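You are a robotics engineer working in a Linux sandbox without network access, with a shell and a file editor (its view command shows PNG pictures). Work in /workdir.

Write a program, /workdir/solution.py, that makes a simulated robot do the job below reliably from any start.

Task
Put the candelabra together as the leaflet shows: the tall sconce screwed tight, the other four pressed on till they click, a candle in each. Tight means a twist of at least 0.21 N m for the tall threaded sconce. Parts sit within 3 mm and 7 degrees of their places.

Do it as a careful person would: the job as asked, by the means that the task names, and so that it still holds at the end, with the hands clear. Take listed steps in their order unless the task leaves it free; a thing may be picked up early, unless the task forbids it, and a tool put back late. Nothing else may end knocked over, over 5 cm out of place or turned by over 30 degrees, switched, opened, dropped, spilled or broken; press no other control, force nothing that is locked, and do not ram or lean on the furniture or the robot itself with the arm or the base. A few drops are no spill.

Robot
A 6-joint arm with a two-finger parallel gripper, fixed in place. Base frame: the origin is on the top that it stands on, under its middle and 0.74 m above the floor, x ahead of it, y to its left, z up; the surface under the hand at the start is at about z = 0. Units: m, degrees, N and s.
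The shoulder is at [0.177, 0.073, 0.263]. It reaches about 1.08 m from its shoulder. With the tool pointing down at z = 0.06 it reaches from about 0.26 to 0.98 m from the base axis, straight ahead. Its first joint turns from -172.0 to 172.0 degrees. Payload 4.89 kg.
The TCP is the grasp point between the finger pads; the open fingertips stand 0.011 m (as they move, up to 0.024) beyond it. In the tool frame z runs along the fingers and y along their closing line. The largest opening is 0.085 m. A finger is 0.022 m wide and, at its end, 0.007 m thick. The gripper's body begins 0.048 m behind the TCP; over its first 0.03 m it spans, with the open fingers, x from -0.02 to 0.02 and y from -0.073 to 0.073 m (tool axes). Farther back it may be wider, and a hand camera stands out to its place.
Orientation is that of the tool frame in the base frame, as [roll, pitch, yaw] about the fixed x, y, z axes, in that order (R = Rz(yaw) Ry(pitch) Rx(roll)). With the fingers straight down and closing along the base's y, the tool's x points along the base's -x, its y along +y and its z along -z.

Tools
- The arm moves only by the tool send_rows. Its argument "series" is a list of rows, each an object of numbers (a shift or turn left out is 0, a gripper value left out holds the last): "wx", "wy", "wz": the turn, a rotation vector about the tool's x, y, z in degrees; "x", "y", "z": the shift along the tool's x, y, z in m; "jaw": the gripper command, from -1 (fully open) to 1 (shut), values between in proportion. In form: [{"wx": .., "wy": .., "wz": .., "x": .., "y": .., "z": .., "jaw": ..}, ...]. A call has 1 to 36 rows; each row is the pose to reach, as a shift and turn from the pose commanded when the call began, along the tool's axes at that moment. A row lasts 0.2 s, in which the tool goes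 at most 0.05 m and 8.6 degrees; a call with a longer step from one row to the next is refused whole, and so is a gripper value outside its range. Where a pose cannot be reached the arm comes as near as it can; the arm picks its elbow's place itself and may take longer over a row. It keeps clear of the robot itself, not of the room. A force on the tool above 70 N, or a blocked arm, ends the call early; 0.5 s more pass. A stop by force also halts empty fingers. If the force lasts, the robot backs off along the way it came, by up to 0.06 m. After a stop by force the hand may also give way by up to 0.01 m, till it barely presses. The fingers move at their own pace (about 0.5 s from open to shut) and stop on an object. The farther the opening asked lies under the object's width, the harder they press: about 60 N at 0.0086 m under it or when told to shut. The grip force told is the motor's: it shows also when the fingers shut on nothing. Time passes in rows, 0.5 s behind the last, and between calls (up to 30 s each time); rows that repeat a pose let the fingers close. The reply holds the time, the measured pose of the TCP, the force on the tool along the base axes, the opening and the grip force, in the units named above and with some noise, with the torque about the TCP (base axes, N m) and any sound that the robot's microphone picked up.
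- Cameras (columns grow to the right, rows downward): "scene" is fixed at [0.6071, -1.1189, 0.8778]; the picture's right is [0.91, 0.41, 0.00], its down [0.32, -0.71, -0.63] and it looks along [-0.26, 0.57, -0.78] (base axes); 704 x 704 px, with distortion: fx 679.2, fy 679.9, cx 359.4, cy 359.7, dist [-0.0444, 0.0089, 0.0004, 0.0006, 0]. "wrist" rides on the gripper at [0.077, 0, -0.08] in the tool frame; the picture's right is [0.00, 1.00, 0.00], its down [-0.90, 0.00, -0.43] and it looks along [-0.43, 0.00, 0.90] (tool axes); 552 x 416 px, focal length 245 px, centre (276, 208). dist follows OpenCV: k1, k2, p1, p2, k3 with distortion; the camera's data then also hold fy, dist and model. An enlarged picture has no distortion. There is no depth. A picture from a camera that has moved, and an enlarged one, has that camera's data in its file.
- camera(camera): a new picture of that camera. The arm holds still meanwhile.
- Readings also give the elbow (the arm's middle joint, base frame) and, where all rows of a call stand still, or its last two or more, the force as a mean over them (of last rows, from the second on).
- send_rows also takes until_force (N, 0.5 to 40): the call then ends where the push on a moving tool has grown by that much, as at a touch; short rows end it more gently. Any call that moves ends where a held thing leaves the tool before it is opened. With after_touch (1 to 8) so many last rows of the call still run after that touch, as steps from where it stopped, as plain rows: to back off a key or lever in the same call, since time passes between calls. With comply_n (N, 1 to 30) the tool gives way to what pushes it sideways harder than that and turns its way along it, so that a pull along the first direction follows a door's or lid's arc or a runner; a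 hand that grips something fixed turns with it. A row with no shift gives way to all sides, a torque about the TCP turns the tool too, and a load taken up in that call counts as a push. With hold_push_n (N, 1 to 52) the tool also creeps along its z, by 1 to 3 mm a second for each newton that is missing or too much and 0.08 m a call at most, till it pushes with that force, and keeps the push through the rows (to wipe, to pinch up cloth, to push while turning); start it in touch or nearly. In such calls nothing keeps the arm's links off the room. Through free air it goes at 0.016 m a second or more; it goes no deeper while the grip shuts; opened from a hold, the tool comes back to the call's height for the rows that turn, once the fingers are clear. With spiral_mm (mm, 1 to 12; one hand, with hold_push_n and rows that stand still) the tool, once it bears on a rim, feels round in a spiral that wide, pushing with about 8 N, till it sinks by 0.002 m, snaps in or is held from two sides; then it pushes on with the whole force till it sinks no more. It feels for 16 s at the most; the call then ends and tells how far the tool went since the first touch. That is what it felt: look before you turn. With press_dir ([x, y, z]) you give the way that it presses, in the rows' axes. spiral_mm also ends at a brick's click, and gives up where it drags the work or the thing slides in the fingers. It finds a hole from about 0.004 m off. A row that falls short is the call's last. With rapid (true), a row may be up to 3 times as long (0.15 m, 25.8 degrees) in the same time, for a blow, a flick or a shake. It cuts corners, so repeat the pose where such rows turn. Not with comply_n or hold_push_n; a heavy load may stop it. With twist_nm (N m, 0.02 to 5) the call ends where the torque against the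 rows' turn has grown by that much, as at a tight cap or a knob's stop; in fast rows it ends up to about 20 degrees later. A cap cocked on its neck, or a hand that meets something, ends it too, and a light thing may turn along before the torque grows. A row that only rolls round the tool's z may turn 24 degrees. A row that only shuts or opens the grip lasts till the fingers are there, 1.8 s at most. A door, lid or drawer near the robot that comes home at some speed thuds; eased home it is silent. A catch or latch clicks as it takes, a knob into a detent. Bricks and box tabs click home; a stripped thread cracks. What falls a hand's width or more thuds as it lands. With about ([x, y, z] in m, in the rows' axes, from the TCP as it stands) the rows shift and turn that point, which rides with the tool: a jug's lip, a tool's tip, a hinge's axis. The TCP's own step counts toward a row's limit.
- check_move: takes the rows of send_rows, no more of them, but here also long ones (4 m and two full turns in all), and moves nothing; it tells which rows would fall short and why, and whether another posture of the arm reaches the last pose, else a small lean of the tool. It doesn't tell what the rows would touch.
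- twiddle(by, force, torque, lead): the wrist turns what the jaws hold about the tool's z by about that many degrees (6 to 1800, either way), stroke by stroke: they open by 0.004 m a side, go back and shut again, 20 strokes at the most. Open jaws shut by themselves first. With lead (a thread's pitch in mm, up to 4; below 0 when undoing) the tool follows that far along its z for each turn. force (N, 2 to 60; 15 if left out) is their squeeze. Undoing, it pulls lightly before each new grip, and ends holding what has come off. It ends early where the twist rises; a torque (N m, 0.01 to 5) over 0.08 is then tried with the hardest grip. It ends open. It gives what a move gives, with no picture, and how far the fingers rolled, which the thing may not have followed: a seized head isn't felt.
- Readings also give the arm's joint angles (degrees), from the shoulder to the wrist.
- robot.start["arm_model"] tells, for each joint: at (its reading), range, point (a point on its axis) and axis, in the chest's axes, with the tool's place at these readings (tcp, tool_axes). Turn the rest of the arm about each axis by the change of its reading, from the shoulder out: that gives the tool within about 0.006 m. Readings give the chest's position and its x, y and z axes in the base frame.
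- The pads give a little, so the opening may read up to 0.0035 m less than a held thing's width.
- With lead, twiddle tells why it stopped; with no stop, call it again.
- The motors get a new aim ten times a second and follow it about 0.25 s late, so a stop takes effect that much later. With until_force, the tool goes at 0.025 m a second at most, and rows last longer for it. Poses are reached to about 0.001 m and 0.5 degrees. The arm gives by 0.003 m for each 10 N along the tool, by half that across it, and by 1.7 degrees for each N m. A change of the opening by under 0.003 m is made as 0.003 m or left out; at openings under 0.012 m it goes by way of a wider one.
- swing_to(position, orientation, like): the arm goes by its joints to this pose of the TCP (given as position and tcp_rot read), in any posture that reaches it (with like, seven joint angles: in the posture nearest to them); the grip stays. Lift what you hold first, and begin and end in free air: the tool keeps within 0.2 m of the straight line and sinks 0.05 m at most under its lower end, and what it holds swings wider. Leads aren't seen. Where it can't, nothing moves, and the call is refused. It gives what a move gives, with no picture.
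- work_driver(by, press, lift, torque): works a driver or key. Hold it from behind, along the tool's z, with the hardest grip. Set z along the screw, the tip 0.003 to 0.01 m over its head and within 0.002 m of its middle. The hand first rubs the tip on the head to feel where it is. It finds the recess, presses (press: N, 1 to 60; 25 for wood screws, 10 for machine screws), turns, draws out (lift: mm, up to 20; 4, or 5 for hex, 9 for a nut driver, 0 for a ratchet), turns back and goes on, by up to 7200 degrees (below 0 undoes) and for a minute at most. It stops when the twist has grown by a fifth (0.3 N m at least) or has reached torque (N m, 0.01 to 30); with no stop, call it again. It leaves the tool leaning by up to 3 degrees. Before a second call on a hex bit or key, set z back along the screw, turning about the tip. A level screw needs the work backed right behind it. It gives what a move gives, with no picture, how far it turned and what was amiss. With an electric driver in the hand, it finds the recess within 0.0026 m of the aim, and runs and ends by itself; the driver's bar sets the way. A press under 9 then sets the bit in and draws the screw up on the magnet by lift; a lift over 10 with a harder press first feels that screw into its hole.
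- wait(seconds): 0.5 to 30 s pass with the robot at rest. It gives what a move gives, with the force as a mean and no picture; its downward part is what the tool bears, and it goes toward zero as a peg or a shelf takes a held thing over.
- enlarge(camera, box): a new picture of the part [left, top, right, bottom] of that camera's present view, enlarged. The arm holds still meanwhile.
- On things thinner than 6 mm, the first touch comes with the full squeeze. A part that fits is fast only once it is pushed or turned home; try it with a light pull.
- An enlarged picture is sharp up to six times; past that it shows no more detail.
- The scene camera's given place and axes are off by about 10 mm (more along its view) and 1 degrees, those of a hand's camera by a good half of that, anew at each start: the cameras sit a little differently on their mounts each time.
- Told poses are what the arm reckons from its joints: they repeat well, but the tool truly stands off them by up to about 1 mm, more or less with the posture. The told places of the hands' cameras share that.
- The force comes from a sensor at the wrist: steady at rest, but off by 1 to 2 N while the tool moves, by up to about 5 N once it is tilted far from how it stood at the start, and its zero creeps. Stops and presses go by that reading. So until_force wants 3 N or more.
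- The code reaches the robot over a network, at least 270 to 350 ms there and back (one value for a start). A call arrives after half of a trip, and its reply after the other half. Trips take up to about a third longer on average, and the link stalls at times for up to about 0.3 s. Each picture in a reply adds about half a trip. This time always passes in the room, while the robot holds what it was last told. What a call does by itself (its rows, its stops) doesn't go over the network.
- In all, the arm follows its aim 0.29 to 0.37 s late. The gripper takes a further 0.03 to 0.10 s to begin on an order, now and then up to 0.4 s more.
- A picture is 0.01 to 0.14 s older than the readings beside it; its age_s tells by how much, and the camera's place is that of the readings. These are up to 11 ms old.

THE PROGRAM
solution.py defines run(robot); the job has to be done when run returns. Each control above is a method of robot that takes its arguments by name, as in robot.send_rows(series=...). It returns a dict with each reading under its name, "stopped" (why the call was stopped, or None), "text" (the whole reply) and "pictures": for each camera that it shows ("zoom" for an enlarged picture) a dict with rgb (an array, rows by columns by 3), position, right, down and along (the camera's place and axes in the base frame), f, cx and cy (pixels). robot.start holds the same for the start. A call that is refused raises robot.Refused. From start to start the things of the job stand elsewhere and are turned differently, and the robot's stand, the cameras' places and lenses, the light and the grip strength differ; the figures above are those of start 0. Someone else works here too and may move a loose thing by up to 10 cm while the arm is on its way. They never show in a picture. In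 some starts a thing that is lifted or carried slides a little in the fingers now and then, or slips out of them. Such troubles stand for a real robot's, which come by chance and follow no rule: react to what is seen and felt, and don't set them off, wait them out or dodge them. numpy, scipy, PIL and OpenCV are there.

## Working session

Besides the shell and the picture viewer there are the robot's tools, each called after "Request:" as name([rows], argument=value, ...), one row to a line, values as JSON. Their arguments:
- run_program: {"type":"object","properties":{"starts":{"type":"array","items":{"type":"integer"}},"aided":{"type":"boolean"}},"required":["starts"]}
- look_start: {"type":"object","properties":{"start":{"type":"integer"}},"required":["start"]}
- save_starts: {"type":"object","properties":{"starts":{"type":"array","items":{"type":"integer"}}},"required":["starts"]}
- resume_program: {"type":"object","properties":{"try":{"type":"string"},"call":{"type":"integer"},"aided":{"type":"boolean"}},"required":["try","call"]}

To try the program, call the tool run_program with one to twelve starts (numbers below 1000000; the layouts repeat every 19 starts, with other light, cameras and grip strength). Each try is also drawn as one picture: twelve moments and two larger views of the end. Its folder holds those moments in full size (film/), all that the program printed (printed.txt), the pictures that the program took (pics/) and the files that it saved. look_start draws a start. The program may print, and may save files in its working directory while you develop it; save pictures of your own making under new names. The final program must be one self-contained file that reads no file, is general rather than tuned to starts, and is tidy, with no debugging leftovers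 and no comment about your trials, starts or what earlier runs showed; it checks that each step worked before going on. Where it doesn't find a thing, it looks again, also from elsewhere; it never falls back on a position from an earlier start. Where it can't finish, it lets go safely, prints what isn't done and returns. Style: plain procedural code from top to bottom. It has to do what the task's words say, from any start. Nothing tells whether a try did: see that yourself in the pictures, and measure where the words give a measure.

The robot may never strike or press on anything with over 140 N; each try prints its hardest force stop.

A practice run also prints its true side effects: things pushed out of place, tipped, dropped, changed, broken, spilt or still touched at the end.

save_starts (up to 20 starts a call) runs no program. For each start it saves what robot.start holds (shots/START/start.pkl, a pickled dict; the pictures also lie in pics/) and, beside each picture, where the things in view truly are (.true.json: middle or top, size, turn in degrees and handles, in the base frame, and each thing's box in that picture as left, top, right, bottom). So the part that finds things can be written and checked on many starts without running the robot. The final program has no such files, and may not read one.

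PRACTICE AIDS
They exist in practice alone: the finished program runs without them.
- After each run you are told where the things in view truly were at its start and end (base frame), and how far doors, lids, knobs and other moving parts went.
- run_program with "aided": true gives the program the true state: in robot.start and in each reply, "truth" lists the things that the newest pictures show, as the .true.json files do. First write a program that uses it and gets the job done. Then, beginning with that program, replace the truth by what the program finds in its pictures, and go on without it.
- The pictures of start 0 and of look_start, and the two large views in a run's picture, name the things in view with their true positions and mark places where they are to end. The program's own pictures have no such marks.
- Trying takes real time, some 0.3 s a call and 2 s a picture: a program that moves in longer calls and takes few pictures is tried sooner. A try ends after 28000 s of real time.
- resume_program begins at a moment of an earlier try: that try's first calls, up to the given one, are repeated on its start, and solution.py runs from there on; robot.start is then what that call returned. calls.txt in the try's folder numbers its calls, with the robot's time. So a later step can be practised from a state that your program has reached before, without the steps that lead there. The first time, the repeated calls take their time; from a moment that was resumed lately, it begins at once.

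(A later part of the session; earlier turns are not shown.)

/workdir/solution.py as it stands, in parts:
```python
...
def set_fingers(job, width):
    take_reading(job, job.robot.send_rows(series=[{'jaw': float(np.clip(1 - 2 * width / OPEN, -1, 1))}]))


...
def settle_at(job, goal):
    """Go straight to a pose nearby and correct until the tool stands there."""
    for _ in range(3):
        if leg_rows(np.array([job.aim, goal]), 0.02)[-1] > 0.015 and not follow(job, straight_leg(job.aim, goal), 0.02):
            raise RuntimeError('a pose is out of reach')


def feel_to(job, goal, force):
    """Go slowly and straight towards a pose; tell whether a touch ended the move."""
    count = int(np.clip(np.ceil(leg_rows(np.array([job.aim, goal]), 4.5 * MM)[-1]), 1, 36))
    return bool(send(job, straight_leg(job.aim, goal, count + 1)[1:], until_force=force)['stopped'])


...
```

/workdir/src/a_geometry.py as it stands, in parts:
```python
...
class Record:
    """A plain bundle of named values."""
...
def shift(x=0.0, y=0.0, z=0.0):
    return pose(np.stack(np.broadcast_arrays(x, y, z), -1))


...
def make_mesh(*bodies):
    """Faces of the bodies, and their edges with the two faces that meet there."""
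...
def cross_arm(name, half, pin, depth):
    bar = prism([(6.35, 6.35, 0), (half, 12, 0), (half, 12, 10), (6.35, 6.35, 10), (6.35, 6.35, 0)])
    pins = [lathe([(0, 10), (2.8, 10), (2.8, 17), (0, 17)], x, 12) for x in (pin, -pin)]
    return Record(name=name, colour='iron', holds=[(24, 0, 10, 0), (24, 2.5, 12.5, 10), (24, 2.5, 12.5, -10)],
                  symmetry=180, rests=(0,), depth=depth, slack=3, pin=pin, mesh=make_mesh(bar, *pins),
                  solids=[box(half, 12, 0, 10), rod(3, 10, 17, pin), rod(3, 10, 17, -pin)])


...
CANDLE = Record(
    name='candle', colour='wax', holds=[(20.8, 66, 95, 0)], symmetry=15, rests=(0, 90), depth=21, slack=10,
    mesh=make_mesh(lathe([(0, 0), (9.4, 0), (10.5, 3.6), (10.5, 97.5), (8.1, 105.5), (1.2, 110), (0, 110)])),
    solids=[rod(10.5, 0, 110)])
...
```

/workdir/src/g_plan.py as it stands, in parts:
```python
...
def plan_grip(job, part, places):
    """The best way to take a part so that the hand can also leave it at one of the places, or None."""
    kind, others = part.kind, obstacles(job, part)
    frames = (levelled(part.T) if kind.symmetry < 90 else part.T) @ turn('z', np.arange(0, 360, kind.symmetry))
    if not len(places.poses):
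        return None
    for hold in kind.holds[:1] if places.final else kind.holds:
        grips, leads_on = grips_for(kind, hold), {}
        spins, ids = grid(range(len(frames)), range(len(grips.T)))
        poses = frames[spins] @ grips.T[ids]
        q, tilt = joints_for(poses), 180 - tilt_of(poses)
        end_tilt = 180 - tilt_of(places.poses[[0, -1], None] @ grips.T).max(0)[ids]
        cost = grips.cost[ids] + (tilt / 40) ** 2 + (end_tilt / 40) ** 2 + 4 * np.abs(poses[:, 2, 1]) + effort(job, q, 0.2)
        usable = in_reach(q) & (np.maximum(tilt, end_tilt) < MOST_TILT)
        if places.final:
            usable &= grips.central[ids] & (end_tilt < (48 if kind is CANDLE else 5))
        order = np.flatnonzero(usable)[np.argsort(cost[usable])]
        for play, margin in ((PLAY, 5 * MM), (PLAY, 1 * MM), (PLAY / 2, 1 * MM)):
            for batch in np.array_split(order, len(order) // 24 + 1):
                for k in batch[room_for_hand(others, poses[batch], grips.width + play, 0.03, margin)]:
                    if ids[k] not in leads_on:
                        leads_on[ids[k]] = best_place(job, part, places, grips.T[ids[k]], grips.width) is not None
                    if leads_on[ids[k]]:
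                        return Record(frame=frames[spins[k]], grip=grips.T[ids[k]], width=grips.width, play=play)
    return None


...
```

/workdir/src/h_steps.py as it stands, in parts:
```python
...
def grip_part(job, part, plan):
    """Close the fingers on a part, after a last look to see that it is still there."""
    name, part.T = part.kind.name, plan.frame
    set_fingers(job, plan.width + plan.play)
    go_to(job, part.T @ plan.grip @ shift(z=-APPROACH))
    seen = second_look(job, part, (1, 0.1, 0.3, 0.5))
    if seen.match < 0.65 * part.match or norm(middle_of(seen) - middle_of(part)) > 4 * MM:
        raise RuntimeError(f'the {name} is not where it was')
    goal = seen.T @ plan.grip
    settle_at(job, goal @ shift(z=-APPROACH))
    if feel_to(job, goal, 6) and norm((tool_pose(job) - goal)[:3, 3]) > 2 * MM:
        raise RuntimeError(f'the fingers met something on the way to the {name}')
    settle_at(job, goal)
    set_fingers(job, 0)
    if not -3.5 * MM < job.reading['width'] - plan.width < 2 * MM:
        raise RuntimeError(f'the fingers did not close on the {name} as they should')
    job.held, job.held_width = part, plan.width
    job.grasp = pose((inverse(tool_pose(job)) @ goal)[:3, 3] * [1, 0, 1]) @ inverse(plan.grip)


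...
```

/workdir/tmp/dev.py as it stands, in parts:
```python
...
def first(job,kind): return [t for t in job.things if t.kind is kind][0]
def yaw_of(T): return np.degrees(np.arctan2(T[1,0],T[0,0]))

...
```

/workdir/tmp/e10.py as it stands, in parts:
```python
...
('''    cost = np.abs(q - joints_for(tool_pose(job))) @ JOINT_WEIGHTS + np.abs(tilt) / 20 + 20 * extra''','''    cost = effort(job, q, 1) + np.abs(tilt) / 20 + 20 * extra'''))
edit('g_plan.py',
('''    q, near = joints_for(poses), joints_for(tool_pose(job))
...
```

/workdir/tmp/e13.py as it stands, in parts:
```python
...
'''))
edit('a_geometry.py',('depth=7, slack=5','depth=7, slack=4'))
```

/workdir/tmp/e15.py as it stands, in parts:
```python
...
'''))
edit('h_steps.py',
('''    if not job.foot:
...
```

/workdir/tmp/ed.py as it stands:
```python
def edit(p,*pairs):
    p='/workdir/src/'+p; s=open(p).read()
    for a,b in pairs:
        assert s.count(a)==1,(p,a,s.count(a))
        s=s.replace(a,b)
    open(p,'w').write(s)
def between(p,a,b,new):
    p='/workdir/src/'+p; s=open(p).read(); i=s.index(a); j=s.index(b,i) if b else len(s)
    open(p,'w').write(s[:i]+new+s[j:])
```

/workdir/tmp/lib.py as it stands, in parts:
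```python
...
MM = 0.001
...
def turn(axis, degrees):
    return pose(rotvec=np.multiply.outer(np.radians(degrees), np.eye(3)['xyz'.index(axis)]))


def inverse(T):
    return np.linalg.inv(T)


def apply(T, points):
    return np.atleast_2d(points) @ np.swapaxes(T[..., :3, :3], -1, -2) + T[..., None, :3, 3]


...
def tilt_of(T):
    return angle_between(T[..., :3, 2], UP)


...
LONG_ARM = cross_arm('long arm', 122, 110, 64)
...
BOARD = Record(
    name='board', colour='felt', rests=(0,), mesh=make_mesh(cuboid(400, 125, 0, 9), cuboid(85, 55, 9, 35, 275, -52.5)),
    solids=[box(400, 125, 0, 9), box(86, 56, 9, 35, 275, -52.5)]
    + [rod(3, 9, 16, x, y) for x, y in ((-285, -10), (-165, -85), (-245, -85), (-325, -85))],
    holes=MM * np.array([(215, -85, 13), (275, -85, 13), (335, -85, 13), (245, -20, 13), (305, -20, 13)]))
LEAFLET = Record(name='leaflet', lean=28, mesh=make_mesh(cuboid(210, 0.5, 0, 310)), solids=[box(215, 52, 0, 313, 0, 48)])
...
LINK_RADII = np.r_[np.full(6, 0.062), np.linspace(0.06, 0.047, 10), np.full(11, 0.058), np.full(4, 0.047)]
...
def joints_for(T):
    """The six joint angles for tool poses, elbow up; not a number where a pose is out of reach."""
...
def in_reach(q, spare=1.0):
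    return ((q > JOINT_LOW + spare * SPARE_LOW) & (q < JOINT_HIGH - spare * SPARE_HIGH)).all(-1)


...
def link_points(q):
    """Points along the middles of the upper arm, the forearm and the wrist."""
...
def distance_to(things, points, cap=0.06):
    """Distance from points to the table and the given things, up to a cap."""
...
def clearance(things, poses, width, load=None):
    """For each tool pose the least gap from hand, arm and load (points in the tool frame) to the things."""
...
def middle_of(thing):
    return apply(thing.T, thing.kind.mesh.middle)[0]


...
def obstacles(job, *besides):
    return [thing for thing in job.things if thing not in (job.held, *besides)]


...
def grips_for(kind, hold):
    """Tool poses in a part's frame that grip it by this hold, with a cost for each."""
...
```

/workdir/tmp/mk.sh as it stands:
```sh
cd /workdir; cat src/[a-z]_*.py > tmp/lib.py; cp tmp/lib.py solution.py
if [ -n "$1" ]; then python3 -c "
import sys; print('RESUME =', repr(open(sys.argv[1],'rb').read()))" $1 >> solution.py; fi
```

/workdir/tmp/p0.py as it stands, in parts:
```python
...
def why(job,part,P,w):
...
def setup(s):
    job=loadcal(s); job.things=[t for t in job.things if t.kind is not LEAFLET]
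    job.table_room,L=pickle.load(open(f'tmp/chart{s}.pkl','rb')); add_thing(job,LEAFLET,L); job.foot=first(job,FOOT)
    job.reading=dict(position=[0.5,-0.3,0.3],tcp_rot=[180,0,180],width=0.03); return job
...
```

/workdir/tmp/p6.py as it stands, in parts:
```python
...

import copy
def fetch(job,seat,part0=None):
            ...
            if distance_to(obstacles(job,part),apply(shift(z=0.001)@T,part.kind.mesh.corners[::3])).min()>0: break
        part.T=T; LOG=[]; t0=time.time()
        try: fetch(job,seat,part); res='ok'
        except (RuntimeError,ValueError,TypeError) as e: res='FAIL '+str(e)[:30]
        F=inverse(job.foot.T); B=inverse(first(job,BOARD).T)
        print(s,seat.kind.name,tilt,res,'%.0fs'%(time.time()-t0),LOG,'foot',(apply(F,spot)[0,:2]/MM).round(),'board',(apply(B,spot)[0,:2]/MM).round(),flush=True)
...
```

View /workdir/runs/033_start50/film.png

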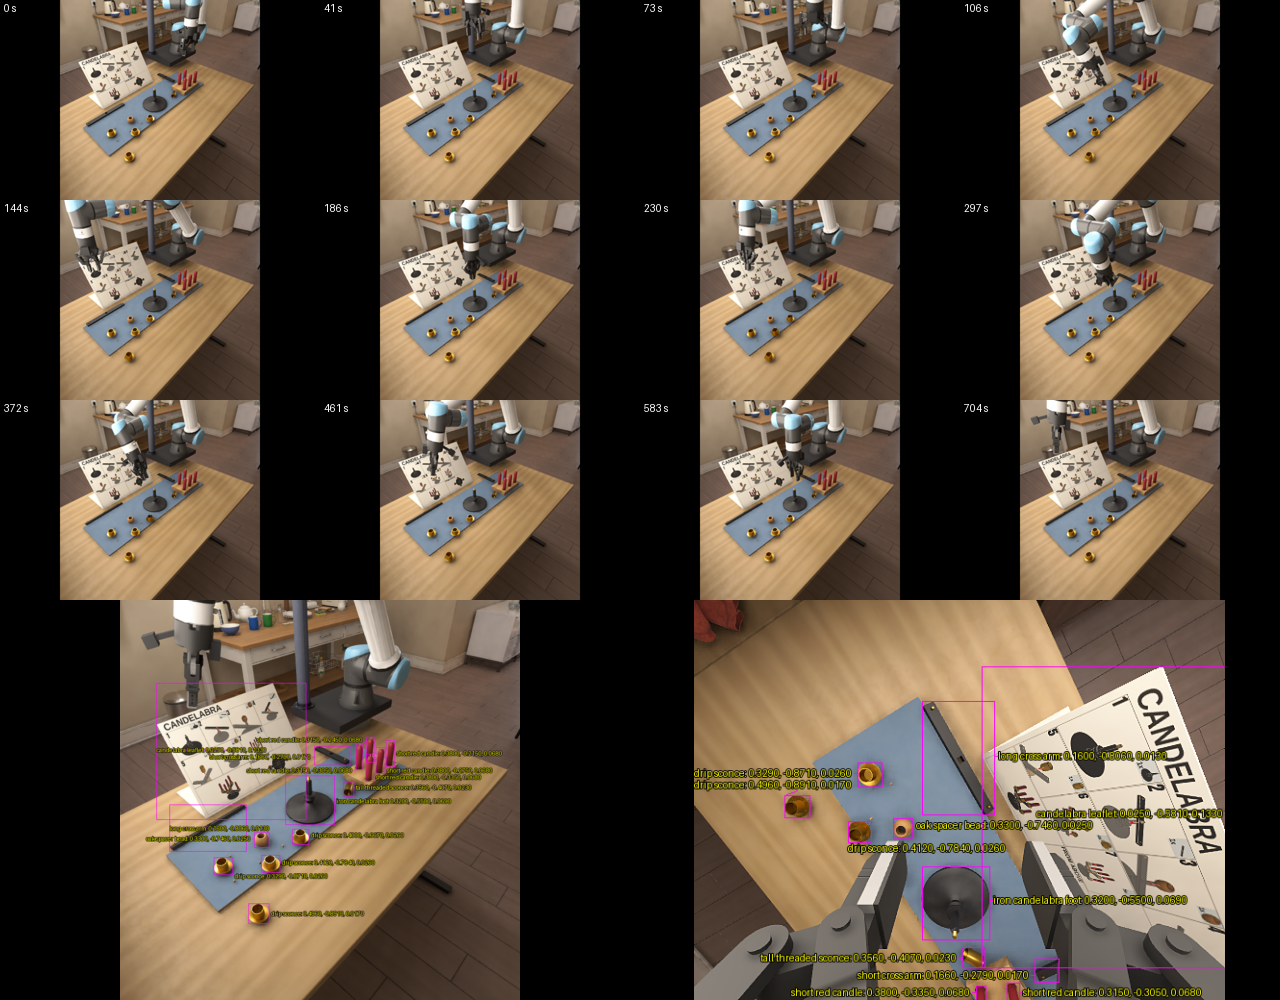

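```bash
cd /workdir; for r in runs/028_start16 runs/033_start38 runs/02[23]_*; do echo $r; cat $r/printed.txt | head; grep -n -B3 'send.* w0\.[0-9] g[1-9]' $r/trace.txt | grep -v '#' | cut -c1-170 | head -60; done 2>/dev/null | head -120
```

```text
runs/028_start16
Trying again: the tall sconce slipped out of the fingers.
The candelabra is put together.
time 1508 calls 569 cpu 80
187- 207  542.2 send n1  jaw1.00 -> p[ 464.4 -334.1   37.2] r[-146.3   25.8  113.6] f[0.2 1.1 0.3] t[-0.14, 0.07, -0.04] w28.1 g60  
188- 208  546.6 send n17 {'until_force': 9}  -> p[ 464.1 -333.5  111.5] r[-146.3   25.7  113.6] f[ 0.1  0.7 -2.4] t[-0.13, 0.04, -0.06] w28.1 g59  
189- 209  549.1 send n4   -> p[ 463.5 -403.4  126.2] r[-149.5   23.6  112.2] f[ 0.   0.5 -1.9] t[-0.09, 0.0, -0.05] w28.1 g59  
190: 210  551.6 send n23   -> p[ 496.8 -286.6  158.7] r[-142.    -4.5  159.1] f[-0.4 -0.2 -0.6] t[-0.05, -0.02, -0.05] w0.0 g48 thud stopped in row 9: the held thing left
runs/033_start38
Trying again: the short arm slipped out of the fingers.
Trying again: the drip sconce slipped out of the fingers.
Trying again: the drip sconce slipped out of the fingers.
Trying again: the drip sconce slipped out of the fingers.
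The candelabra is put together.
time 1533 calls 596 cpu 85
132- 146  362.3 send n3   -> p[ 219.7 -315.   109.8] r[179.8  -0.3  89.9] f[-0.5 -0.5  0.9] t[0.05, -0.03, 0.01] w32.5 g0  
133- 147  366.7 send n17 {'until_force': 6}  -> p[ 219.5 -315.1   35.6] r[179.8  -0.3  89.9] f[-0.2 -0.7  0.7] t[0.11, 0.0, 0.01] w32.5 g0  
134- 148  368.1 send n1  jaw1.00 -> p[ 219.5 -315.    35.6] r[179.8  -0.3  89.9] f[-0.4 -0.3  1.6] t[0.05, 0.0, 0.02] w23.9 g63  
135: 149  371.5 send n17 {'until_force': 9}  -> p[ 219.2 -315.1   94. ] r[179.8  -0.2  89.9] f[-0.5 -0.2  0.7] t[0.03, -0.04, 0.0] w0.0 g50  stopped in row 14: the held t
--
266- 280  806.9 send n17 {'until_force': 6}  -> p[ 304.5 -835.4   49.2] r[-179.9    0.3  122.6] f[-0.7 -0.1  0.5] t[0.03, -0.09, -0.01] w35.5 g0  
267- 281  808.3 send n1  jaw1.00 -> p[ 304.5 -835.5   49.3] r[-179.9    0.3  122.6] f[-0.7 -0.1  0.8] t[0.05, -0.03, 0.0] w27.6 g63  
268- 282  812.7 send n17 {'until_force': 9}  -> p[ 304.2 -836.   124.5] r[-179.9    0.3  122.6] f[-0.5 -0.2 -0.8] t[0.04, -0.04, -0.02] w27.6 g63  
269: 283  815.6 send n12   -> p[ 360.  -607.3  215.3] r[-179.8    0.4  131. ] f[-0.8  0.2  0.1] t[-0.03, -0.08, 0.02] w0.0 g50 thud stopped in row 9: the held thing left 
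--
290- 310  883.3 send n17 {'until_force': 6}  -> p[ 352.3 -678.7   48.9] r[180.    0.  -21.4] f[-0.4 -0.4  0.7] t[0.09, -0.04, 0.01] w35.9 g0  
291- 311  884.7 send n1  jaw1.00 -> p[ 352.4 -678.6   48.9] r[180.    0.  -21.4] f[-0.3 -0.2  1.1] t[0.13, -0.07, 0.01] w26.8 g62  
292- 312  889.1 send n17 {'until_force': 9}  -> p[ 352.6 -678.6  123.9] r[179.9   0.  -21.4] f[-0.8  0.2 -0.2] t[-0.04, -0.07, 0.01] w26.8 g62  
293: 313  891.1 send n5   -> p[ 352.8 -678.6  204.3] r[179.9   0.  -21.4] f[-0.3 -0.1  0.1] t[0.03, -0.04, 0.01] w0.0 g51 thud stopped in row 5: the held thing left the t
--
356- 379 1046.7 send n3   -> p[ 560.3 -480.8  115. ] r[180.   -0.1 123.1] f[-0.3 -0.6  0.6] t[0.05, -0.02, 0.01] w35.5 g0  
357- 380 1051.1 send n17 {'until_force': 6}  -> p[ 559.9 -481.2   39.4] r[180.   -0.2 123.1] f[-0.5 -0.4  0.4] t[0.07, -0.04, 0.01] w35.5 g0  
358- 381 1052.5 send n1  jaw1.00 -> p[ 559.9 -481.2   39.4] r[180.   -0.1 123.1] f[-0.4 -0.5  0.8] t[0.06, -0.02, 0.0] w27.6 g63  
359: 382 1054.5 send n17 {'until_force': 9}  -> p[ 560.3 -482.1   62.9] r[-179.9    0.   123.1] f[-0.8 -0.3  0.5] t[0.06, -0.09, -0.01] w0.0 g50  stopped in row 6: the he
runs/022_start8
Trying again: no long arm was found.
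Trying again: no long arm was found.
Trying again: the tall sconce does not sit right.
Trying again: the short arm is not where it was.
Trying again: the fingers did not close on the drip sconce as they should.
Trying again: the short arm is not where it was.
Trying again: the short arm is not where it was.
Trying again: the short arm is not where it was.
Trying again: the short arm is not where it was.
Trying again: the drip sconce slipped out of the fingers.
422- 518 1301.0 send n3   -> p[ 310.8 -793.2  125. ] r[180.    0.1 135.2] f[ 1.4 -0.9  0.8] t[0.15, 0.2, 0.0] w35.6 g0  
423- 519 1302.5 send n3   -> p[ 310.6 -794.7  125.8] r[180.    0.1 134.7] f[ 1.2 -0.2  0.4] t[0.05, 0.19, -0.02] w35.6 g0  
424- 520 1307.2 send n19 {'until_force': 6}  -> p[ 310.5 -794.1   50.1] r[-180.     0.1  135.2] f[ 0.6 -0.3  1.1] t[0.05, 0.1, 0.02] w35.6 g0  
425: 521 1308.9 send n1  jaw1.00 -> p[ 310.5 -794.1   50.2] r[-180.     0.1  135.2] f[ 0.7 -0.4  1.1] t[0.11, 0.1, 0.01] w0.0 g44  
--
642- 785 1939.1 send n15   -> p[ 217.  -762.5   77. ] r[-180.     0.    15.2] f[ 1.8 -1.   1.4] t[0.17, 0.29, 0.03] w26.8 g53  
643- 786 1940.6 send n3   -> p[ 217.7 -761.    77.1] r[-179.9   -0.4   15.3] f[ 1.9 -1.4  1. ] t[0.22, 0.28, 0.04] w26.8 g54  
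644- 787 1942.2 send n3   -> p[ 217.8 -760.9   76.6] r[-179.8   -0.4   15.3] f[ 1.9 -1.4  1.1] t[0.22, 0.29, 0.04] w26.8 g54  
645: 788 1944.0 send n11 {'until_force': 4}  -> p[ 218.6 -761.6   66.4] r[179.5  -0.2  15.3] f[ 1.5 -0.6  2.2] t[0.14, 0.26, 0.03] w0.0 g44  stopped in row 4: the held th
runs/023_start4
Trying again: the candle does not go onto its seat.
Trying again: the candle does not go onto its seat.
Trying again: the candle does not go onto its seat.
Trying again: the candle does not go onto its seat.
Trying again: the candle does not go onto its seat.
Trying again: the candle does not go onto its seat.
Trying again: the candle does not go onto its seat.
Trying again: the candle does not go onto its seat.
Giving up: too many mishaps.
Not fitted: candle, candle, candle, candle, candle.
```

```bash
cd /workdir; grep -h 'jaw1.00' runs/02[2-9]*/trace.txt runs/03*/trace.txt | grep -E 'w2[345]\.' | cut -c1-150 | grep -v -E 'r\[ ?-?1(79|80)\.' 
```

```text
 296  693.7 send n1  jaw1.00 -> p[ 218.7 -315.3   39.1] r[178.    0.3  89.8] f[1.3 0.6 1.5] t[0.14, 0.27, -0.02] w23.9 g54  
 185  488.4 send n1  jaw1.00 -> p[ 218.3 -318.3   36.3] r[176.    0.   89.3] f[-0.2  0.2  0.9] t[-0.11, -0.04, 0.01] w24.1 g59  
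  91  226.3 send n1  jaw1.00 -> p[ 277.4 -557.3   40.9] r[ 156.4    0.  -178.8] f[1.  0.5 1. ] t[-0.13, 0.18, 0.06] w24.0 g63  
```

```bash
cd /workdir; python3 - <<'E'
import sys; sys.path.insert(0,'tmp')
from ed import *
edit('a_geometry.py',("holds=[(24, 0, 10, 0), (24, 2.5, 12.5, 10), (24, 2.5, 12.5, -10)]","holds=[(24, 0, 10, 0), (24, 1.6, 8, 5), (24, 1.6, 8, -5)]"),
("""    name='candle', colour='wax', holds=[(20.8, 66, 95, 0)], symmetry=15, rests=(0, 90), depth=21, slack=10,
""","""    name='candle', colour='wax', holds=[(20.8, 66, 95, 0), (20.8, 38, 67, 0), (20.8, 8, 37, 0)], symmetry=15,
    rests=(0, 90), depth=21, slack=10,
"""))
E
sh tmp/mk.sh; (python3 tmp/p1.py 0 1 2 3 4 5 6 7 8 9 > tmp/o1.txt 2>&1 &) ; python3 tmp/p1.py 10 11 12 13 14 15 16 17 18 > tmp/o2.txt 2>&1; sleep 20; cat tmp/o1.txt tmp/o2.txt
```

```text
0 20s foot moves 61 to [ 320. -560.    9.]; t0 l0 w12+8; foot stays; long  aside(t8 l8 w24+8 ->0 2.7s); tall  aside(t37 l52 w29+8 ->0 1.2s); drip  aside(t7 l7 w28+8 ->0 0.7s)
1 12s foot moves 91 to [ 500. -500.    0.]; t7 l0 w12+8; foot stays; tall  aside(t34 l60 w29+8 ->0 3.8s); drip  aside(t8 l7 w28+8 ->0 0.7s)
2 9s foot moves 30 to [640. 180.   9.]; t0 l0 w12+8; foot stays; tall  aside(t30 l60 w29+8 ->0 0.8s); candl t7 l7 w21+8
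3 10s foot moves 64 to [ 460. -540.    0.]; t4 l0 w12+8; foot stays; tall  aside(t31 l60 w29+8 ->0 0.6s); drip  aside(t8 l7 w28+8 ->0 0.7s)
4 9s foot stays; tall  aside(t30 l60 w29+8 ->0 0.5s)
5 11s foot moves 42 to [ 240. -540.    9.]; t0 l0 w12+8; foot stays; short aside(t15 l15 w24+8 ->0 0.8s); tall  aside(t19 l60 w29+8 ->0 0.9s); drip  aside(t8 l7 w28+8 ->0 0.6s); candl t8 l8 w21+8
6 17s foot moves 150 to [ 520. -480.    0.]; t0 l0 w12+8; foot stays; long  aside(t15 l15 w24+8 ->0 1.3s); tall  aside(t17 l82 w29+8 ->90 4.3s); tall  aside(t45 l45 w29+8 ->0 0.6s); drip  aside(t15 l15 w28+8 ->0 0.7s); drip  aside(t7 l7 w28+8 ->0 1.1s)
7 8s foot moves 110 to [ 500. -500.    0.]; t0 l0 w12+8; foot stays; tall  aside(t43 l45 w29+8 ->0 0.5s); drip  aside(t8 l8 w28+8 ->0 0.5s)
8 6s foot stays; tall  aside(t45 l45 w29+8 ->0 0.4s); drip  aside(t8 l8 w28+8 ->0 0.4s)
9 21s foot moves 128 to [ 500. -500.    0.]; t0 l0 w12+8; foot stays; tall  aside(t15 l90 w42+8 ->90 12.7s); tall  aside(t52 l38 w29+8 ->0 1.0s); drip  aside(t7 l7 w28+8 ->0 0.7s)
10 22s foot stays; tall  aside(t0 l90 w29+8 ->90 6.7s); tall  aside(t45 l45 w29+8 ->0 0.6s); drip  aside(t22 l22 w28+8 ->0 0.6s)
11 11s foot moves 100 to [ 400. -540.    0.]; t0 l0 w12+8; foot stays; short aside(t15 l15 w24+8 ->0 0.7s); tall  aside(t33 l60 w29+8 ->0 0.8s); candl t8 l8 w21+8
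12 17s foot stays; long  aside(t5 l5 w24+8 ->0 5.6s); short aside(t15 l15 w24+8 ->0 0.7s); tall  aside(t42 l60 w29+8 ->0 1.6s); drip  aside(t22 l22 w28+8 ->0 0.7s)
13 61s foot moves 96 to [ 460. -400.    0.]; t0 l0 w12+8; foot stays; short aside(t15 l15 w24+8 ->0 1.1s); candl aside(t15 l15 w21+8 ->0 15.7s); candl aside(t8 l7 w21+8 ->0 16.3s); candl aside(t0 l0 w21+8 ->0 13.8s); tall  aside(t30 l90 w42+8 ->90 5.9s); tall  aside(t30 l60 w29+8 ->0 0.4s); candl t8 l8 w21+8
14 10s foot stays; tall  aside(t17 l82 w29+8 ->90 2.8s); tall  aside(t38 l52 w29+8 ->0 0.3s); drip  aside(t15 l15 w28+8 ->0 0.6s)
15 23s foot moves 213 to [800.  60.   0.]; t0 l0 w12+8; foot stays; long  aside(t7 l7 w24+8 ->0 1.1s); tall  aside(t23 l90 w42+8 ->90 13.4s); tall  aside(t45 l45 w29+8 ->0 0.6s); drip  aside(t8 l8 w28+8 ->0 0.6s); candl t7 l7 w21+8
16 10s foot moves 78 to [ 500. -540.    0.]; t7 l0 w12+8; foot stays; tall  aside(t41 l60 w29+8 ->0 1.2s); drip  aside(t19 l30 w28+8 ->0 0.5s); drip  aside(t8 l7 w28+8 ->0 0.7s)
17 11s foot moves 132 to [ 460. -500.    0.]; t0 l0 w12+8; foot stays; tall  aside(t15 l90 w29+8 ->90 1.7s); tall  aside(t45 l45 w29+8 ->0 0.5s); drip  aside(t8 l7 w28+8 ->0 0.7s)
18 6s foot moves 143 to [ 280. -560.    9.]; t0 l0 w12+8; foot stays; drip  aside(t0 l0 w28+8 ->0 2.8s); FAIL no grip long arm
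```

```bash
cd /workdir; cat > tmp/q6.py <<'E'
from p0 import *
for s in (18,12,0,6,15):
    job=setup(s); p=first(job,LONG_ARM); L=first(job,LEAFLET).T; print(s,'arm',middle_of(p)/MM,yaw_of(p.T),'leaflet',L[:3,3]/MM,yaw_of(L),'in board',apply(inverse(first(job,BOARD).T),middle_of(p))/MM)
    if s!=18: continue
    for hold in [(24,0,10,0),(24,1.6,8,5),(24,1.6,8,-5),(24,2.6,8,7.5),(24,2.6,8,-7.5),(24,3.6,8,10),(24,3.6,8,-10)]:
        g=grips_for(p.kind,hold); P=np.concatenate([p.T@turn('z',sp)@g.T for sp in (0,180)]); ok=in_reach(joints_for(P))&(tilt_of(P)>118); P=P[ok]
        c=clearance(obstacles(job,p),P,0.032); L2=(distance_to(obstacles(job,p),link_points(joints_for(P)),0.12)-LINK_RADII).min(1)
        k=np.argmax(np.minimum(c*10,L2)); print(hold,len(P),c[k]/MM,L2[k]/MM,(apply(inverse(p.T),P[k][:3,3])/MM).round(),round(180-tilt_of(P[k])),why(job,p,P[k],0.032))
E
python3 tmp/q6.py
```

```text
18 arm [ 171. -833.   18.] -89.00000000000001 leaflet [ 126.47 -620.03    0.54] 92.22490203941197 in board [[-283.  124.   18.]]
(24, 0, 10, 0) 197 -18.435792151617544 -18.435792151617544 [[-69.  -0.  28.]] 15 board 2.6@[-11.  16.  24.] leaflet -2.7@[-20. -72. -48.] link16 -18.4 q[-92.  61.  54. 101.  91.  -2.]
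(24, 1.6, 8, 5) 197 -33.19277264056178 -33.19277264056178 [[-66.  -2.  28.]] 23 board 2.8@[-11.  16.  24.] leaflet -12.8@[-20. -72. -48.] link16 -33.2 q[-93.  67.  42.  86.  87.  -6.]
(24, 1.6, 8, -5) 197 -1.5908970246050271 -1.5908970246050271 [[-69.   2.  29.]] 16 board 0.7@[-11.  23.  24.] link16 -1.6 q[-90.  62.  53. 100.  95.   0.]
(24, 2.6, 8, 7.5) 197 -37.31769120537683 -37.31769120537683 [[-66.  -3.  28.]] 24 leaflet -16.2@[-20. -72. -48.] link16 -37.3 q[-94.  67.  42.  86.  85.  -7.]
(24, 2.6, 8, -7.5) 197 1.736034944598043 5.362134641394213 [[-72.   3.  30.]] 11 board 1.7@[-11.  23.  24.] q[-89.  58.  63. 113.  97.   1.]
(24, 3.6, 8, 10) 198 -37.819112173436515 -37.819112173436515 [[-40.  -4.  28.]] 25 leaflet -18.0@[ -7. -72. -48.] link16 -37.8 q[-94.  73.  31.  80.  83.  -9.]
(24, 3.6, 8, -10) 195 1.3313777386725936 13.731360809434358 [[-72.   4.  30.]] 12 board 1.3@[-11.  23.  24.] q[-88.  58.  63. 113. 100.   2.]
12 arm [ 177. -805.   18.] 89.00000000000001 leaflet [ 118.7  -581.9     0.96] 89.34078064162584 in board [[-255.  118.   18.]]
0 arm [ 186. -827.   18.] 105.00000000000001 leaflet [ 114.45 -633.94   -0.5 ] 90.59578032226503 in board [[-277.  109.   18.]]
6 arm [ 215. -770.   18.] 89.99999999999999 leaflet [ 130.97 -498.86    0.61] 95.4121461849917 in board [[-220.   80.   18.]]
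15 arm [350.  76.  18.] -137.0 leaflet [495.28 334.96   0.7 ] 46.78799042746137 in board [[-248.68  101.23   18.  ]]
```

Request:
look_start(start=18)

```text
time_s: 0.0
position: [0.2696, -0.4502, 0.2741]
tcp_rot: [-180.0, 0.0, -180.0]
ft_force: [0.0, 0.0, 0.0]
torque: [0.0, 0.0, 0.0]
width: 0.0852
grasp_force: 0.1
joint angles: [-80.7, 3.4, 0.0, 112.5, 115.9, 90.0, -80.7]
elbow: [0.0709, -0.0239, 0.687]
chest position: [-0.0001, -0.0, 0.2632]
chest axes: [[1.0, 0.0, 0.0], [0.0, 1.0, 0.0], [0.0, 0.0, 1.0]]
pictures: runs/035_start18/pics/000_scene.png, runs/035_start18/pics/000_wrist.png
```

View /workdir/runs/035_start18/pics/000_scene.png

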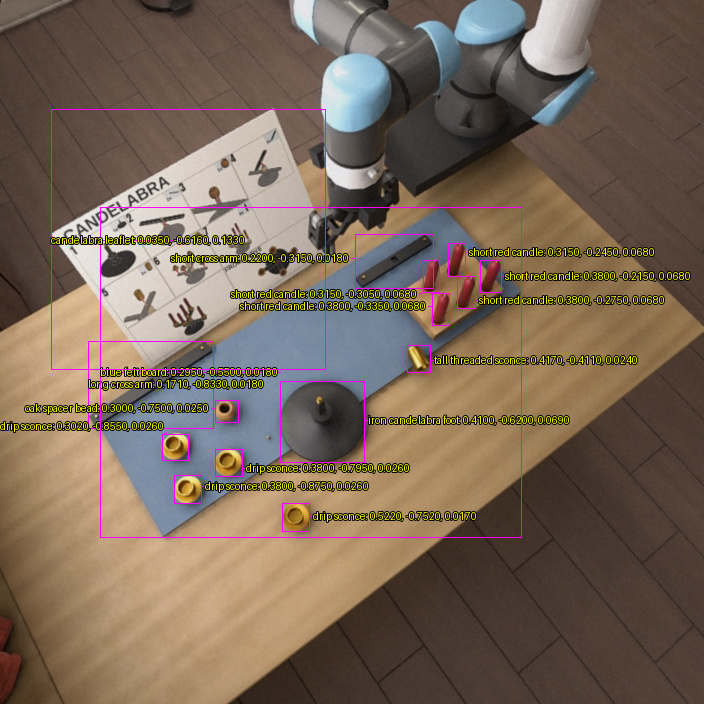

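```bash
cd /workdir; python3 - <<'E'
import sys; sys.path.insert(0,'tmp')
from ed import *
edit('a_geometry.py',("""    return Record(name=name, colour='iron', holds=[(24, 0, 10, 0), (24, 1.6, 8, 5), (24, 1.6, 8, -5)],
                  symmetry=180, rests=(0,), depth=depth, slack=3, pin=pin, mesh=make_mesh(bar, *pins),
""","""    holds = [(24, max(0.4 * abs(roll) - 0.4, 0), 10, roll) for roll in (0, 5, -5, 7.5, -7.5, 10, -10)]
    return Record(name=name, colour='iron', holds=holds, symmetry=180, rests=(0,), depth=depth, slack=3, pin=pin,
                  mesh=make_mesh(bar, *pins),
"""))
edit('g_plan.py',("return Record(frame=frames[spins[k]], grip=grips.T[ids[k]], width=grips.width, play=play)",
"""return Record(frame=frames[spins[k]], grip=grips.T[ids[k]], width=grips.width, play=play,
                                      shallow=hold[3] % 90 != 0)"""))
edit('h_steps.py',("""    settle_at(job, goal)
    set_fingers(job, 0)
""","""    settle_at(job, goal)
    if plan.shallow:
        feel_to(job, shift(z=-4 * MM) @ goal, 3)
    set_fingers(job, 0)
"""),('''    """Close the fingers on a part, after a last look to see that it is still there."""''',
'''    """Close the fingers on a part, after a last look to see that it is still there.

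    A rolled grip on a flat part is shallow on one side, so there the fingers go down until they touch.
    """'''))
open('/workdir/src/z_dev.py','a').write('''
STOP_AFTER = 99
_checkpoint = checkpoint
def checkpoint(job, seats):
    _checkpoint(job, seats)
    if sum(bool(s.part) for s in seats) >= STOP_AFTER: raise RuntimeError('stop here')
''')
E
sh tmp/mk.sh; python3 tmp/p1.py 18 12; echo 'STOP_AFTER = 2' >> solution.py
sed -i 's/^        part.T=T; LOG=\[\]; t0=time.time()/        part.T=T; LOG=[]; t0=time.time(); signal.alarm(240)/; s/^        F=inverse/        signal.alarm(0); F=inverse/; s/^import copy/import copy,signal\ndef _to(*a): raise RuntimeError("timeout")\nsignal.signal(signal.SIGALRM,_to)/' tmp/p6.py; rm -f tmp/fail_*; nohup python3 tmp/p6.py 2 0 1 2 3 4 5 6 7 8 9 10 11 12 13 14 15 16 17 18 > tmp/mc2.txt 2>&1 &
```

```text
18 25s foot moves 143 to [ 280. -560.    9.]; t0 l0 w12+8; foot stays; long  aside(t11 l11 w24+8 ->0 10.8s); tall  aside(t44 l45 w29+8 ->0 0.9s); drip  aside(t8 l7 w28+8 ->0 0.5s)
12 13s foot stays; long  aside(t5 l5 w24+8 ->0 2.1s); short aside(t15 l15 w24+8 ->0 0.7s); tall  aside(t42 l60 w29+8 ->0 1.9s); drip  aside(t22 l22 w28+8 ->0 0.6s)
```

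Request:
run_program(starts=[18,50,37], aided=true)

```text
start 18: the program ran to its end; ended at 304 s after 114 calls; force stops 0; side effects: ca long is still touched; picture: runs/036_start18/film.png
truly, at the start (base frame, m): iron candelabra foot middle [0.41, -0.62, 0.069], turned 91.0 degrees; long cross arm middle [0.171, -0.833, 0.018], turned -89.0 degrees; short red candle middle [0.38, -0.335, 0.068], turned 90.0 degrees; short red candle middle [0.38, -0.275, 0.068], turned 90.0 degrees; short cross arm middle [0.22, -0.315, 0.018], turned 90.0 degrees; short red candle middle [0.38, -0.215, 0.068], turned 90.0 degrees; short red candle middle [0.315, -0.305, 0.068], turned 90.0 degrees; oak spacer bead middle [0.3, -0.75, 0.025], turned 90.0 degrees; short red candle middle [0.315, -0.245, 0.068], turned 90.0 degrees; drip sconce middle [0.302, -0.855, 0.026], turned 144.0 degrees; drip sconce middle [0.38, -0.875, 0.026], turned 90.0 degrees; drip sconce middle [0.38, -0.795, 0.026], turned 90.0 degrees; drip sconce middle [0.522, -0.752, 0.017], turned 56.0 degrees; tall threaded sconce middle [0.417, -0.411, 0.024], turned 169.0 degrees; blue felt board middle [0.295, -0.55, 0.018], turned 90.0 degrees; candelabra leaflet middle [0.035, -0.616, 0.133], turned 92.0 degrees
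truly, at the end (base frame, m): iron candelabra foot middle [0.34, -0.58, 0.069], turned 75.0 degrees; long cross arm middle [0.321, -0.774, 0.3], turned 179.0 degrees; short red candle middle [0.38, -0.335, 0.068], turned 90.0 degrees; short red candle middle [0.38, -0.275, 0.068], turned 90.0 degrees; short cross arm middle [0.22, -0.315, 0.018], turned 90.0 degrees; short red candle middle [0.38, -0.215, 0.068], turned 90.0 degrees; short red candle middle [0.315, -0.305, 0.068], turned 90.0 degrees; oak spacer bead middle [0.3, -0.75, 0.025], turned 90.0 degrees; short red candle middle [0.315, -0.245, 0.068], turned 90.0 degrees; drip sconce middle [0.302, -0.855, 0.026], turned 144.0 degrees; drip sconce middle [0.38, -0.875, 0.026], turned 90.0 degrees; drip sconce middle [0.38, -0.795, 0.026], turned 90.0 degrees; drip sconce middle [0.522, -0.752, 0.017], turned 56.0 degrees; tall threaded sconce middle [0.418, -0.407, 0.024], turned 78.0 degrees; candelabra leaflet middle [0.035, -0.616, 0.133], turned 92.0 degrees; blue felt board middle [0.295, -0.55, 0.018], turned 90.0 degrees
Trying again: there is no place to put the long arm down.
Trying again: there is no place to put the long arm down.
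Trying again: there is no place to put the long arm down.
Trying again: there is no place to put the long arm down.
Trying again: there is no place to put the long arm down.
Trying again: there is no place to put the long arm down.
Trying again: there is no place to put the long arm down.
Trying again: there is no place to put the long arm down.
Giving up: too many mishaps.
The hand may not be clear: there is no place to put the long arm down.
Not fitted: long arm, bead, short arm, tall sconce, drip sconce, drip sconce, drip sconce, drip sconce, candle, candle, candle, candle, candle.
time 302 calls 114 cpu 44

start 50: the program ran to its end; ended at 309 s after 116 calls; force stops 0; side effects: none; picture: runs/036_start50/film.png
truly, at the start (base frame, m): iron candelabra foot middle [0.32, -0.55, 0.069], turned 90.0 degrees; long cross arm middle [0.177, -0.805, 0.018], turned 89.0 degrees; short red candle middle [0.38, -0.335, 0.068], turned 90.0 degrees; short red candle middle [0.38, -0.275, 0.068], turned 90.0 degrees; short cross arm middle [0.166, -0.279, 0.017], turned -7.0 degrees; short red candle middle [0.38, -0.215, 0.068], turned 90.0 degrees; short red candle middle [0.315, -0.305, 0.068], turned 90.0 degrees; oak spacer bead middle [0.33, -0.746, 0.025], turned -155.0 degrees; short red candle middle [0.315, -0.245, 0.068], turned 90.0 degrees; drip sconce middle [0.329, -0.871, 0.026], turned 88.0 degrees; drip sconce middle [0.496, -0.891, 0.017], turned -78.0 degrees; drip sconce middle [0.412, -0.784, 0.026], turned 61.0 degrees; drip sconce middle [0.4, -0.667, 0.026], turned 7.0 degrees; tall threaded sconce middle [0.353, -0.408, 0.024], turned 96.0 degrees; blue felt board middle [0.295, -0.55, 0.018], turned 90.0 degrees
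truly, at the end (base frame, m): iron candelabra foot middle [0.32, -0.55, 0.069], turned 90.0 degrees; long cross arm middle [0.32, -0.55, 0.074], turned 0.0 degrees; short red candle middle [0.38, -0.335, 0.068], turned 90.0 degrees; short red candle middle [0.38, -0.275, 0.068], turned 90.0 degrees; short cross arm middle [0.166, -0.279, 0.017], turned -7.0 degrees; short red candle middle [0.38, -0.215, 0.068], turned 90.0 degrees; short red candle middle [0.315, -0.305, 0.068], turned 90.0 degrees; oak spacer bead middle [0.33, -0.746, 0.025], turned -155.0 degrees; short red candle middle [0.315, -0.245, 0.068], turned 90.0 degrees; drip sconce middle [0.329, -0.871, 0.026], turned 88.0 degrees; drip sconce middle [0.496, -0.891, 0.017], turned -78.0 degrees; drip sconce middle [0.412, -0.784, 0.026], turned 61.0 degrees; drip sconce middle [0.4, -0.667, 0.026], turned 7.0 degrees; tall threaded sconce middle [0.356, -0.407, 0.024], turned 30.0 degrees; blue felt board middle [0.295, -0.55, 0.018], turned 90.0 degrees; candelabra leaflet middle [0.025, -0.581, 0.133], turned 90.0 degrees
Trying again: there is no place to put the long arm down.
Trying again: there is no place to put the long arm down.
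Giving up: stop here.
Not fitted: bead, short arm, tall sconce, drip sconce, drip sconce, drip sconce, drip sconce, candle, candle, candle, candle, candle.
time 309 calls 116 cpu 48

start 37: the program ran to its end; ended at 312 s after 113 calls; force stops 0; side effects: ca long is still touched; picture: runs/036_start37/film.png
truly, at the start (base frame, m): iron candelabra foot middle [0.41, -0.62, 0.069], turned 91.0 degrees; long cross arm middle [0.171, -0.833, 0.018], turned -89.0 degrees; short red candle middle [0.38, -0.335, 0.068], turned 90.0 degrees; short red candle middle [0.38, -0.275, 0.068], turned 90.0 degrees; short cross arm middle [0.22, -0.315, 0.018], turned 90.0 degrees; short red candle middle [0.38, -0.215, 0.068], turned 90.0 degrees; short red candle middle [0.315, -0.305, 0.068], turned 90.0 degrees; oak spacer bead middle [0.3, -0.75, 0.025], turned 90.0 degrees; short red candle middle [0.315, -0.245, 0.068], turned 90.0 degrees; drip sconce middle [0.302, -0.855, 0.026], turned 144.0 degrees; drip sconce middle [0.38, -0.875, 0.026], turned 90.0 degrees; drip sconce middle [0.38, -0.795, 0.026], turned 90.0 degrees; drip sconce middle [0.522, -0.752, 0.017], turned 56.0 degrees; tall threaded sconce middle [0.417, -0.411, 0.024], turned 169.0 degrees
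truly, at the end (base frame, m): iron candelabra foot middle [0.5, -0.559, 0.06], turned 75.0 degrees; long cross arm middle [0.209, -0.714, 0.385], turned 180.0 degrees; short red candle middle [0.38, -0.335, 0.068], turned 90.0 degrees; short red candle middle [0.38, -0.275, 0.068], turned 90.0 degrees; short cross arm middle [0.22, -0.315, 0.018], turned 90.0 degrees; short red candle middle [0.38, -0.215, 0.068], turned 90.0 degrees; short red candle middle [0.315, -0.305, 0.068], turned 90.0 degrees; oak spacer bead middle [0.3, -0.75, 0.025], turned 90.0 degrees; short red candle middle [0.315, -0.245, 0.068], turned 90.0 degrees; drip sconce middle [0.302, -0.855, 0.026], turned 144.0 degrees; drip sconce middle [0.38, -0.875, 0.026], turned 90.0 degrees; drip sconce middle [0.38, -0.795, 0.026], turned 90.0 degrees; drip sconce middle [0.522, -0.752, 0.017], turned 56.0 degrees; tall threaded sconce middle [0.416, -0.415, 0.024], turned -102.0 degrees; candelabra leaflet middle [0.035, -0.616, 0.133], turned 92.0 degrees
Trying again: there is no place to put the long arm down.
Trying again: there is no place to put the long arm down.
Trying again: there is no place to put the long arm down.
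Trying again: there is no place to put the long arm down.
Trying again: there is no place to put the long arm down.
Trying again: there is no place to put the long arm down.
Trying again: there is no place to put the long arm down.
Trying again: there is no place to put the long arm down.
Giving up: too many mishaps.
The hand may not be clear: there is no place to put the long arm down.
Not fitted: long arm, bead, short arm, tall sconce, drip sconce, drip sconce, drip sconce, drip sconce, candle, candle, candle, candle, candle.
time 310 calls 113 cpu 41
```

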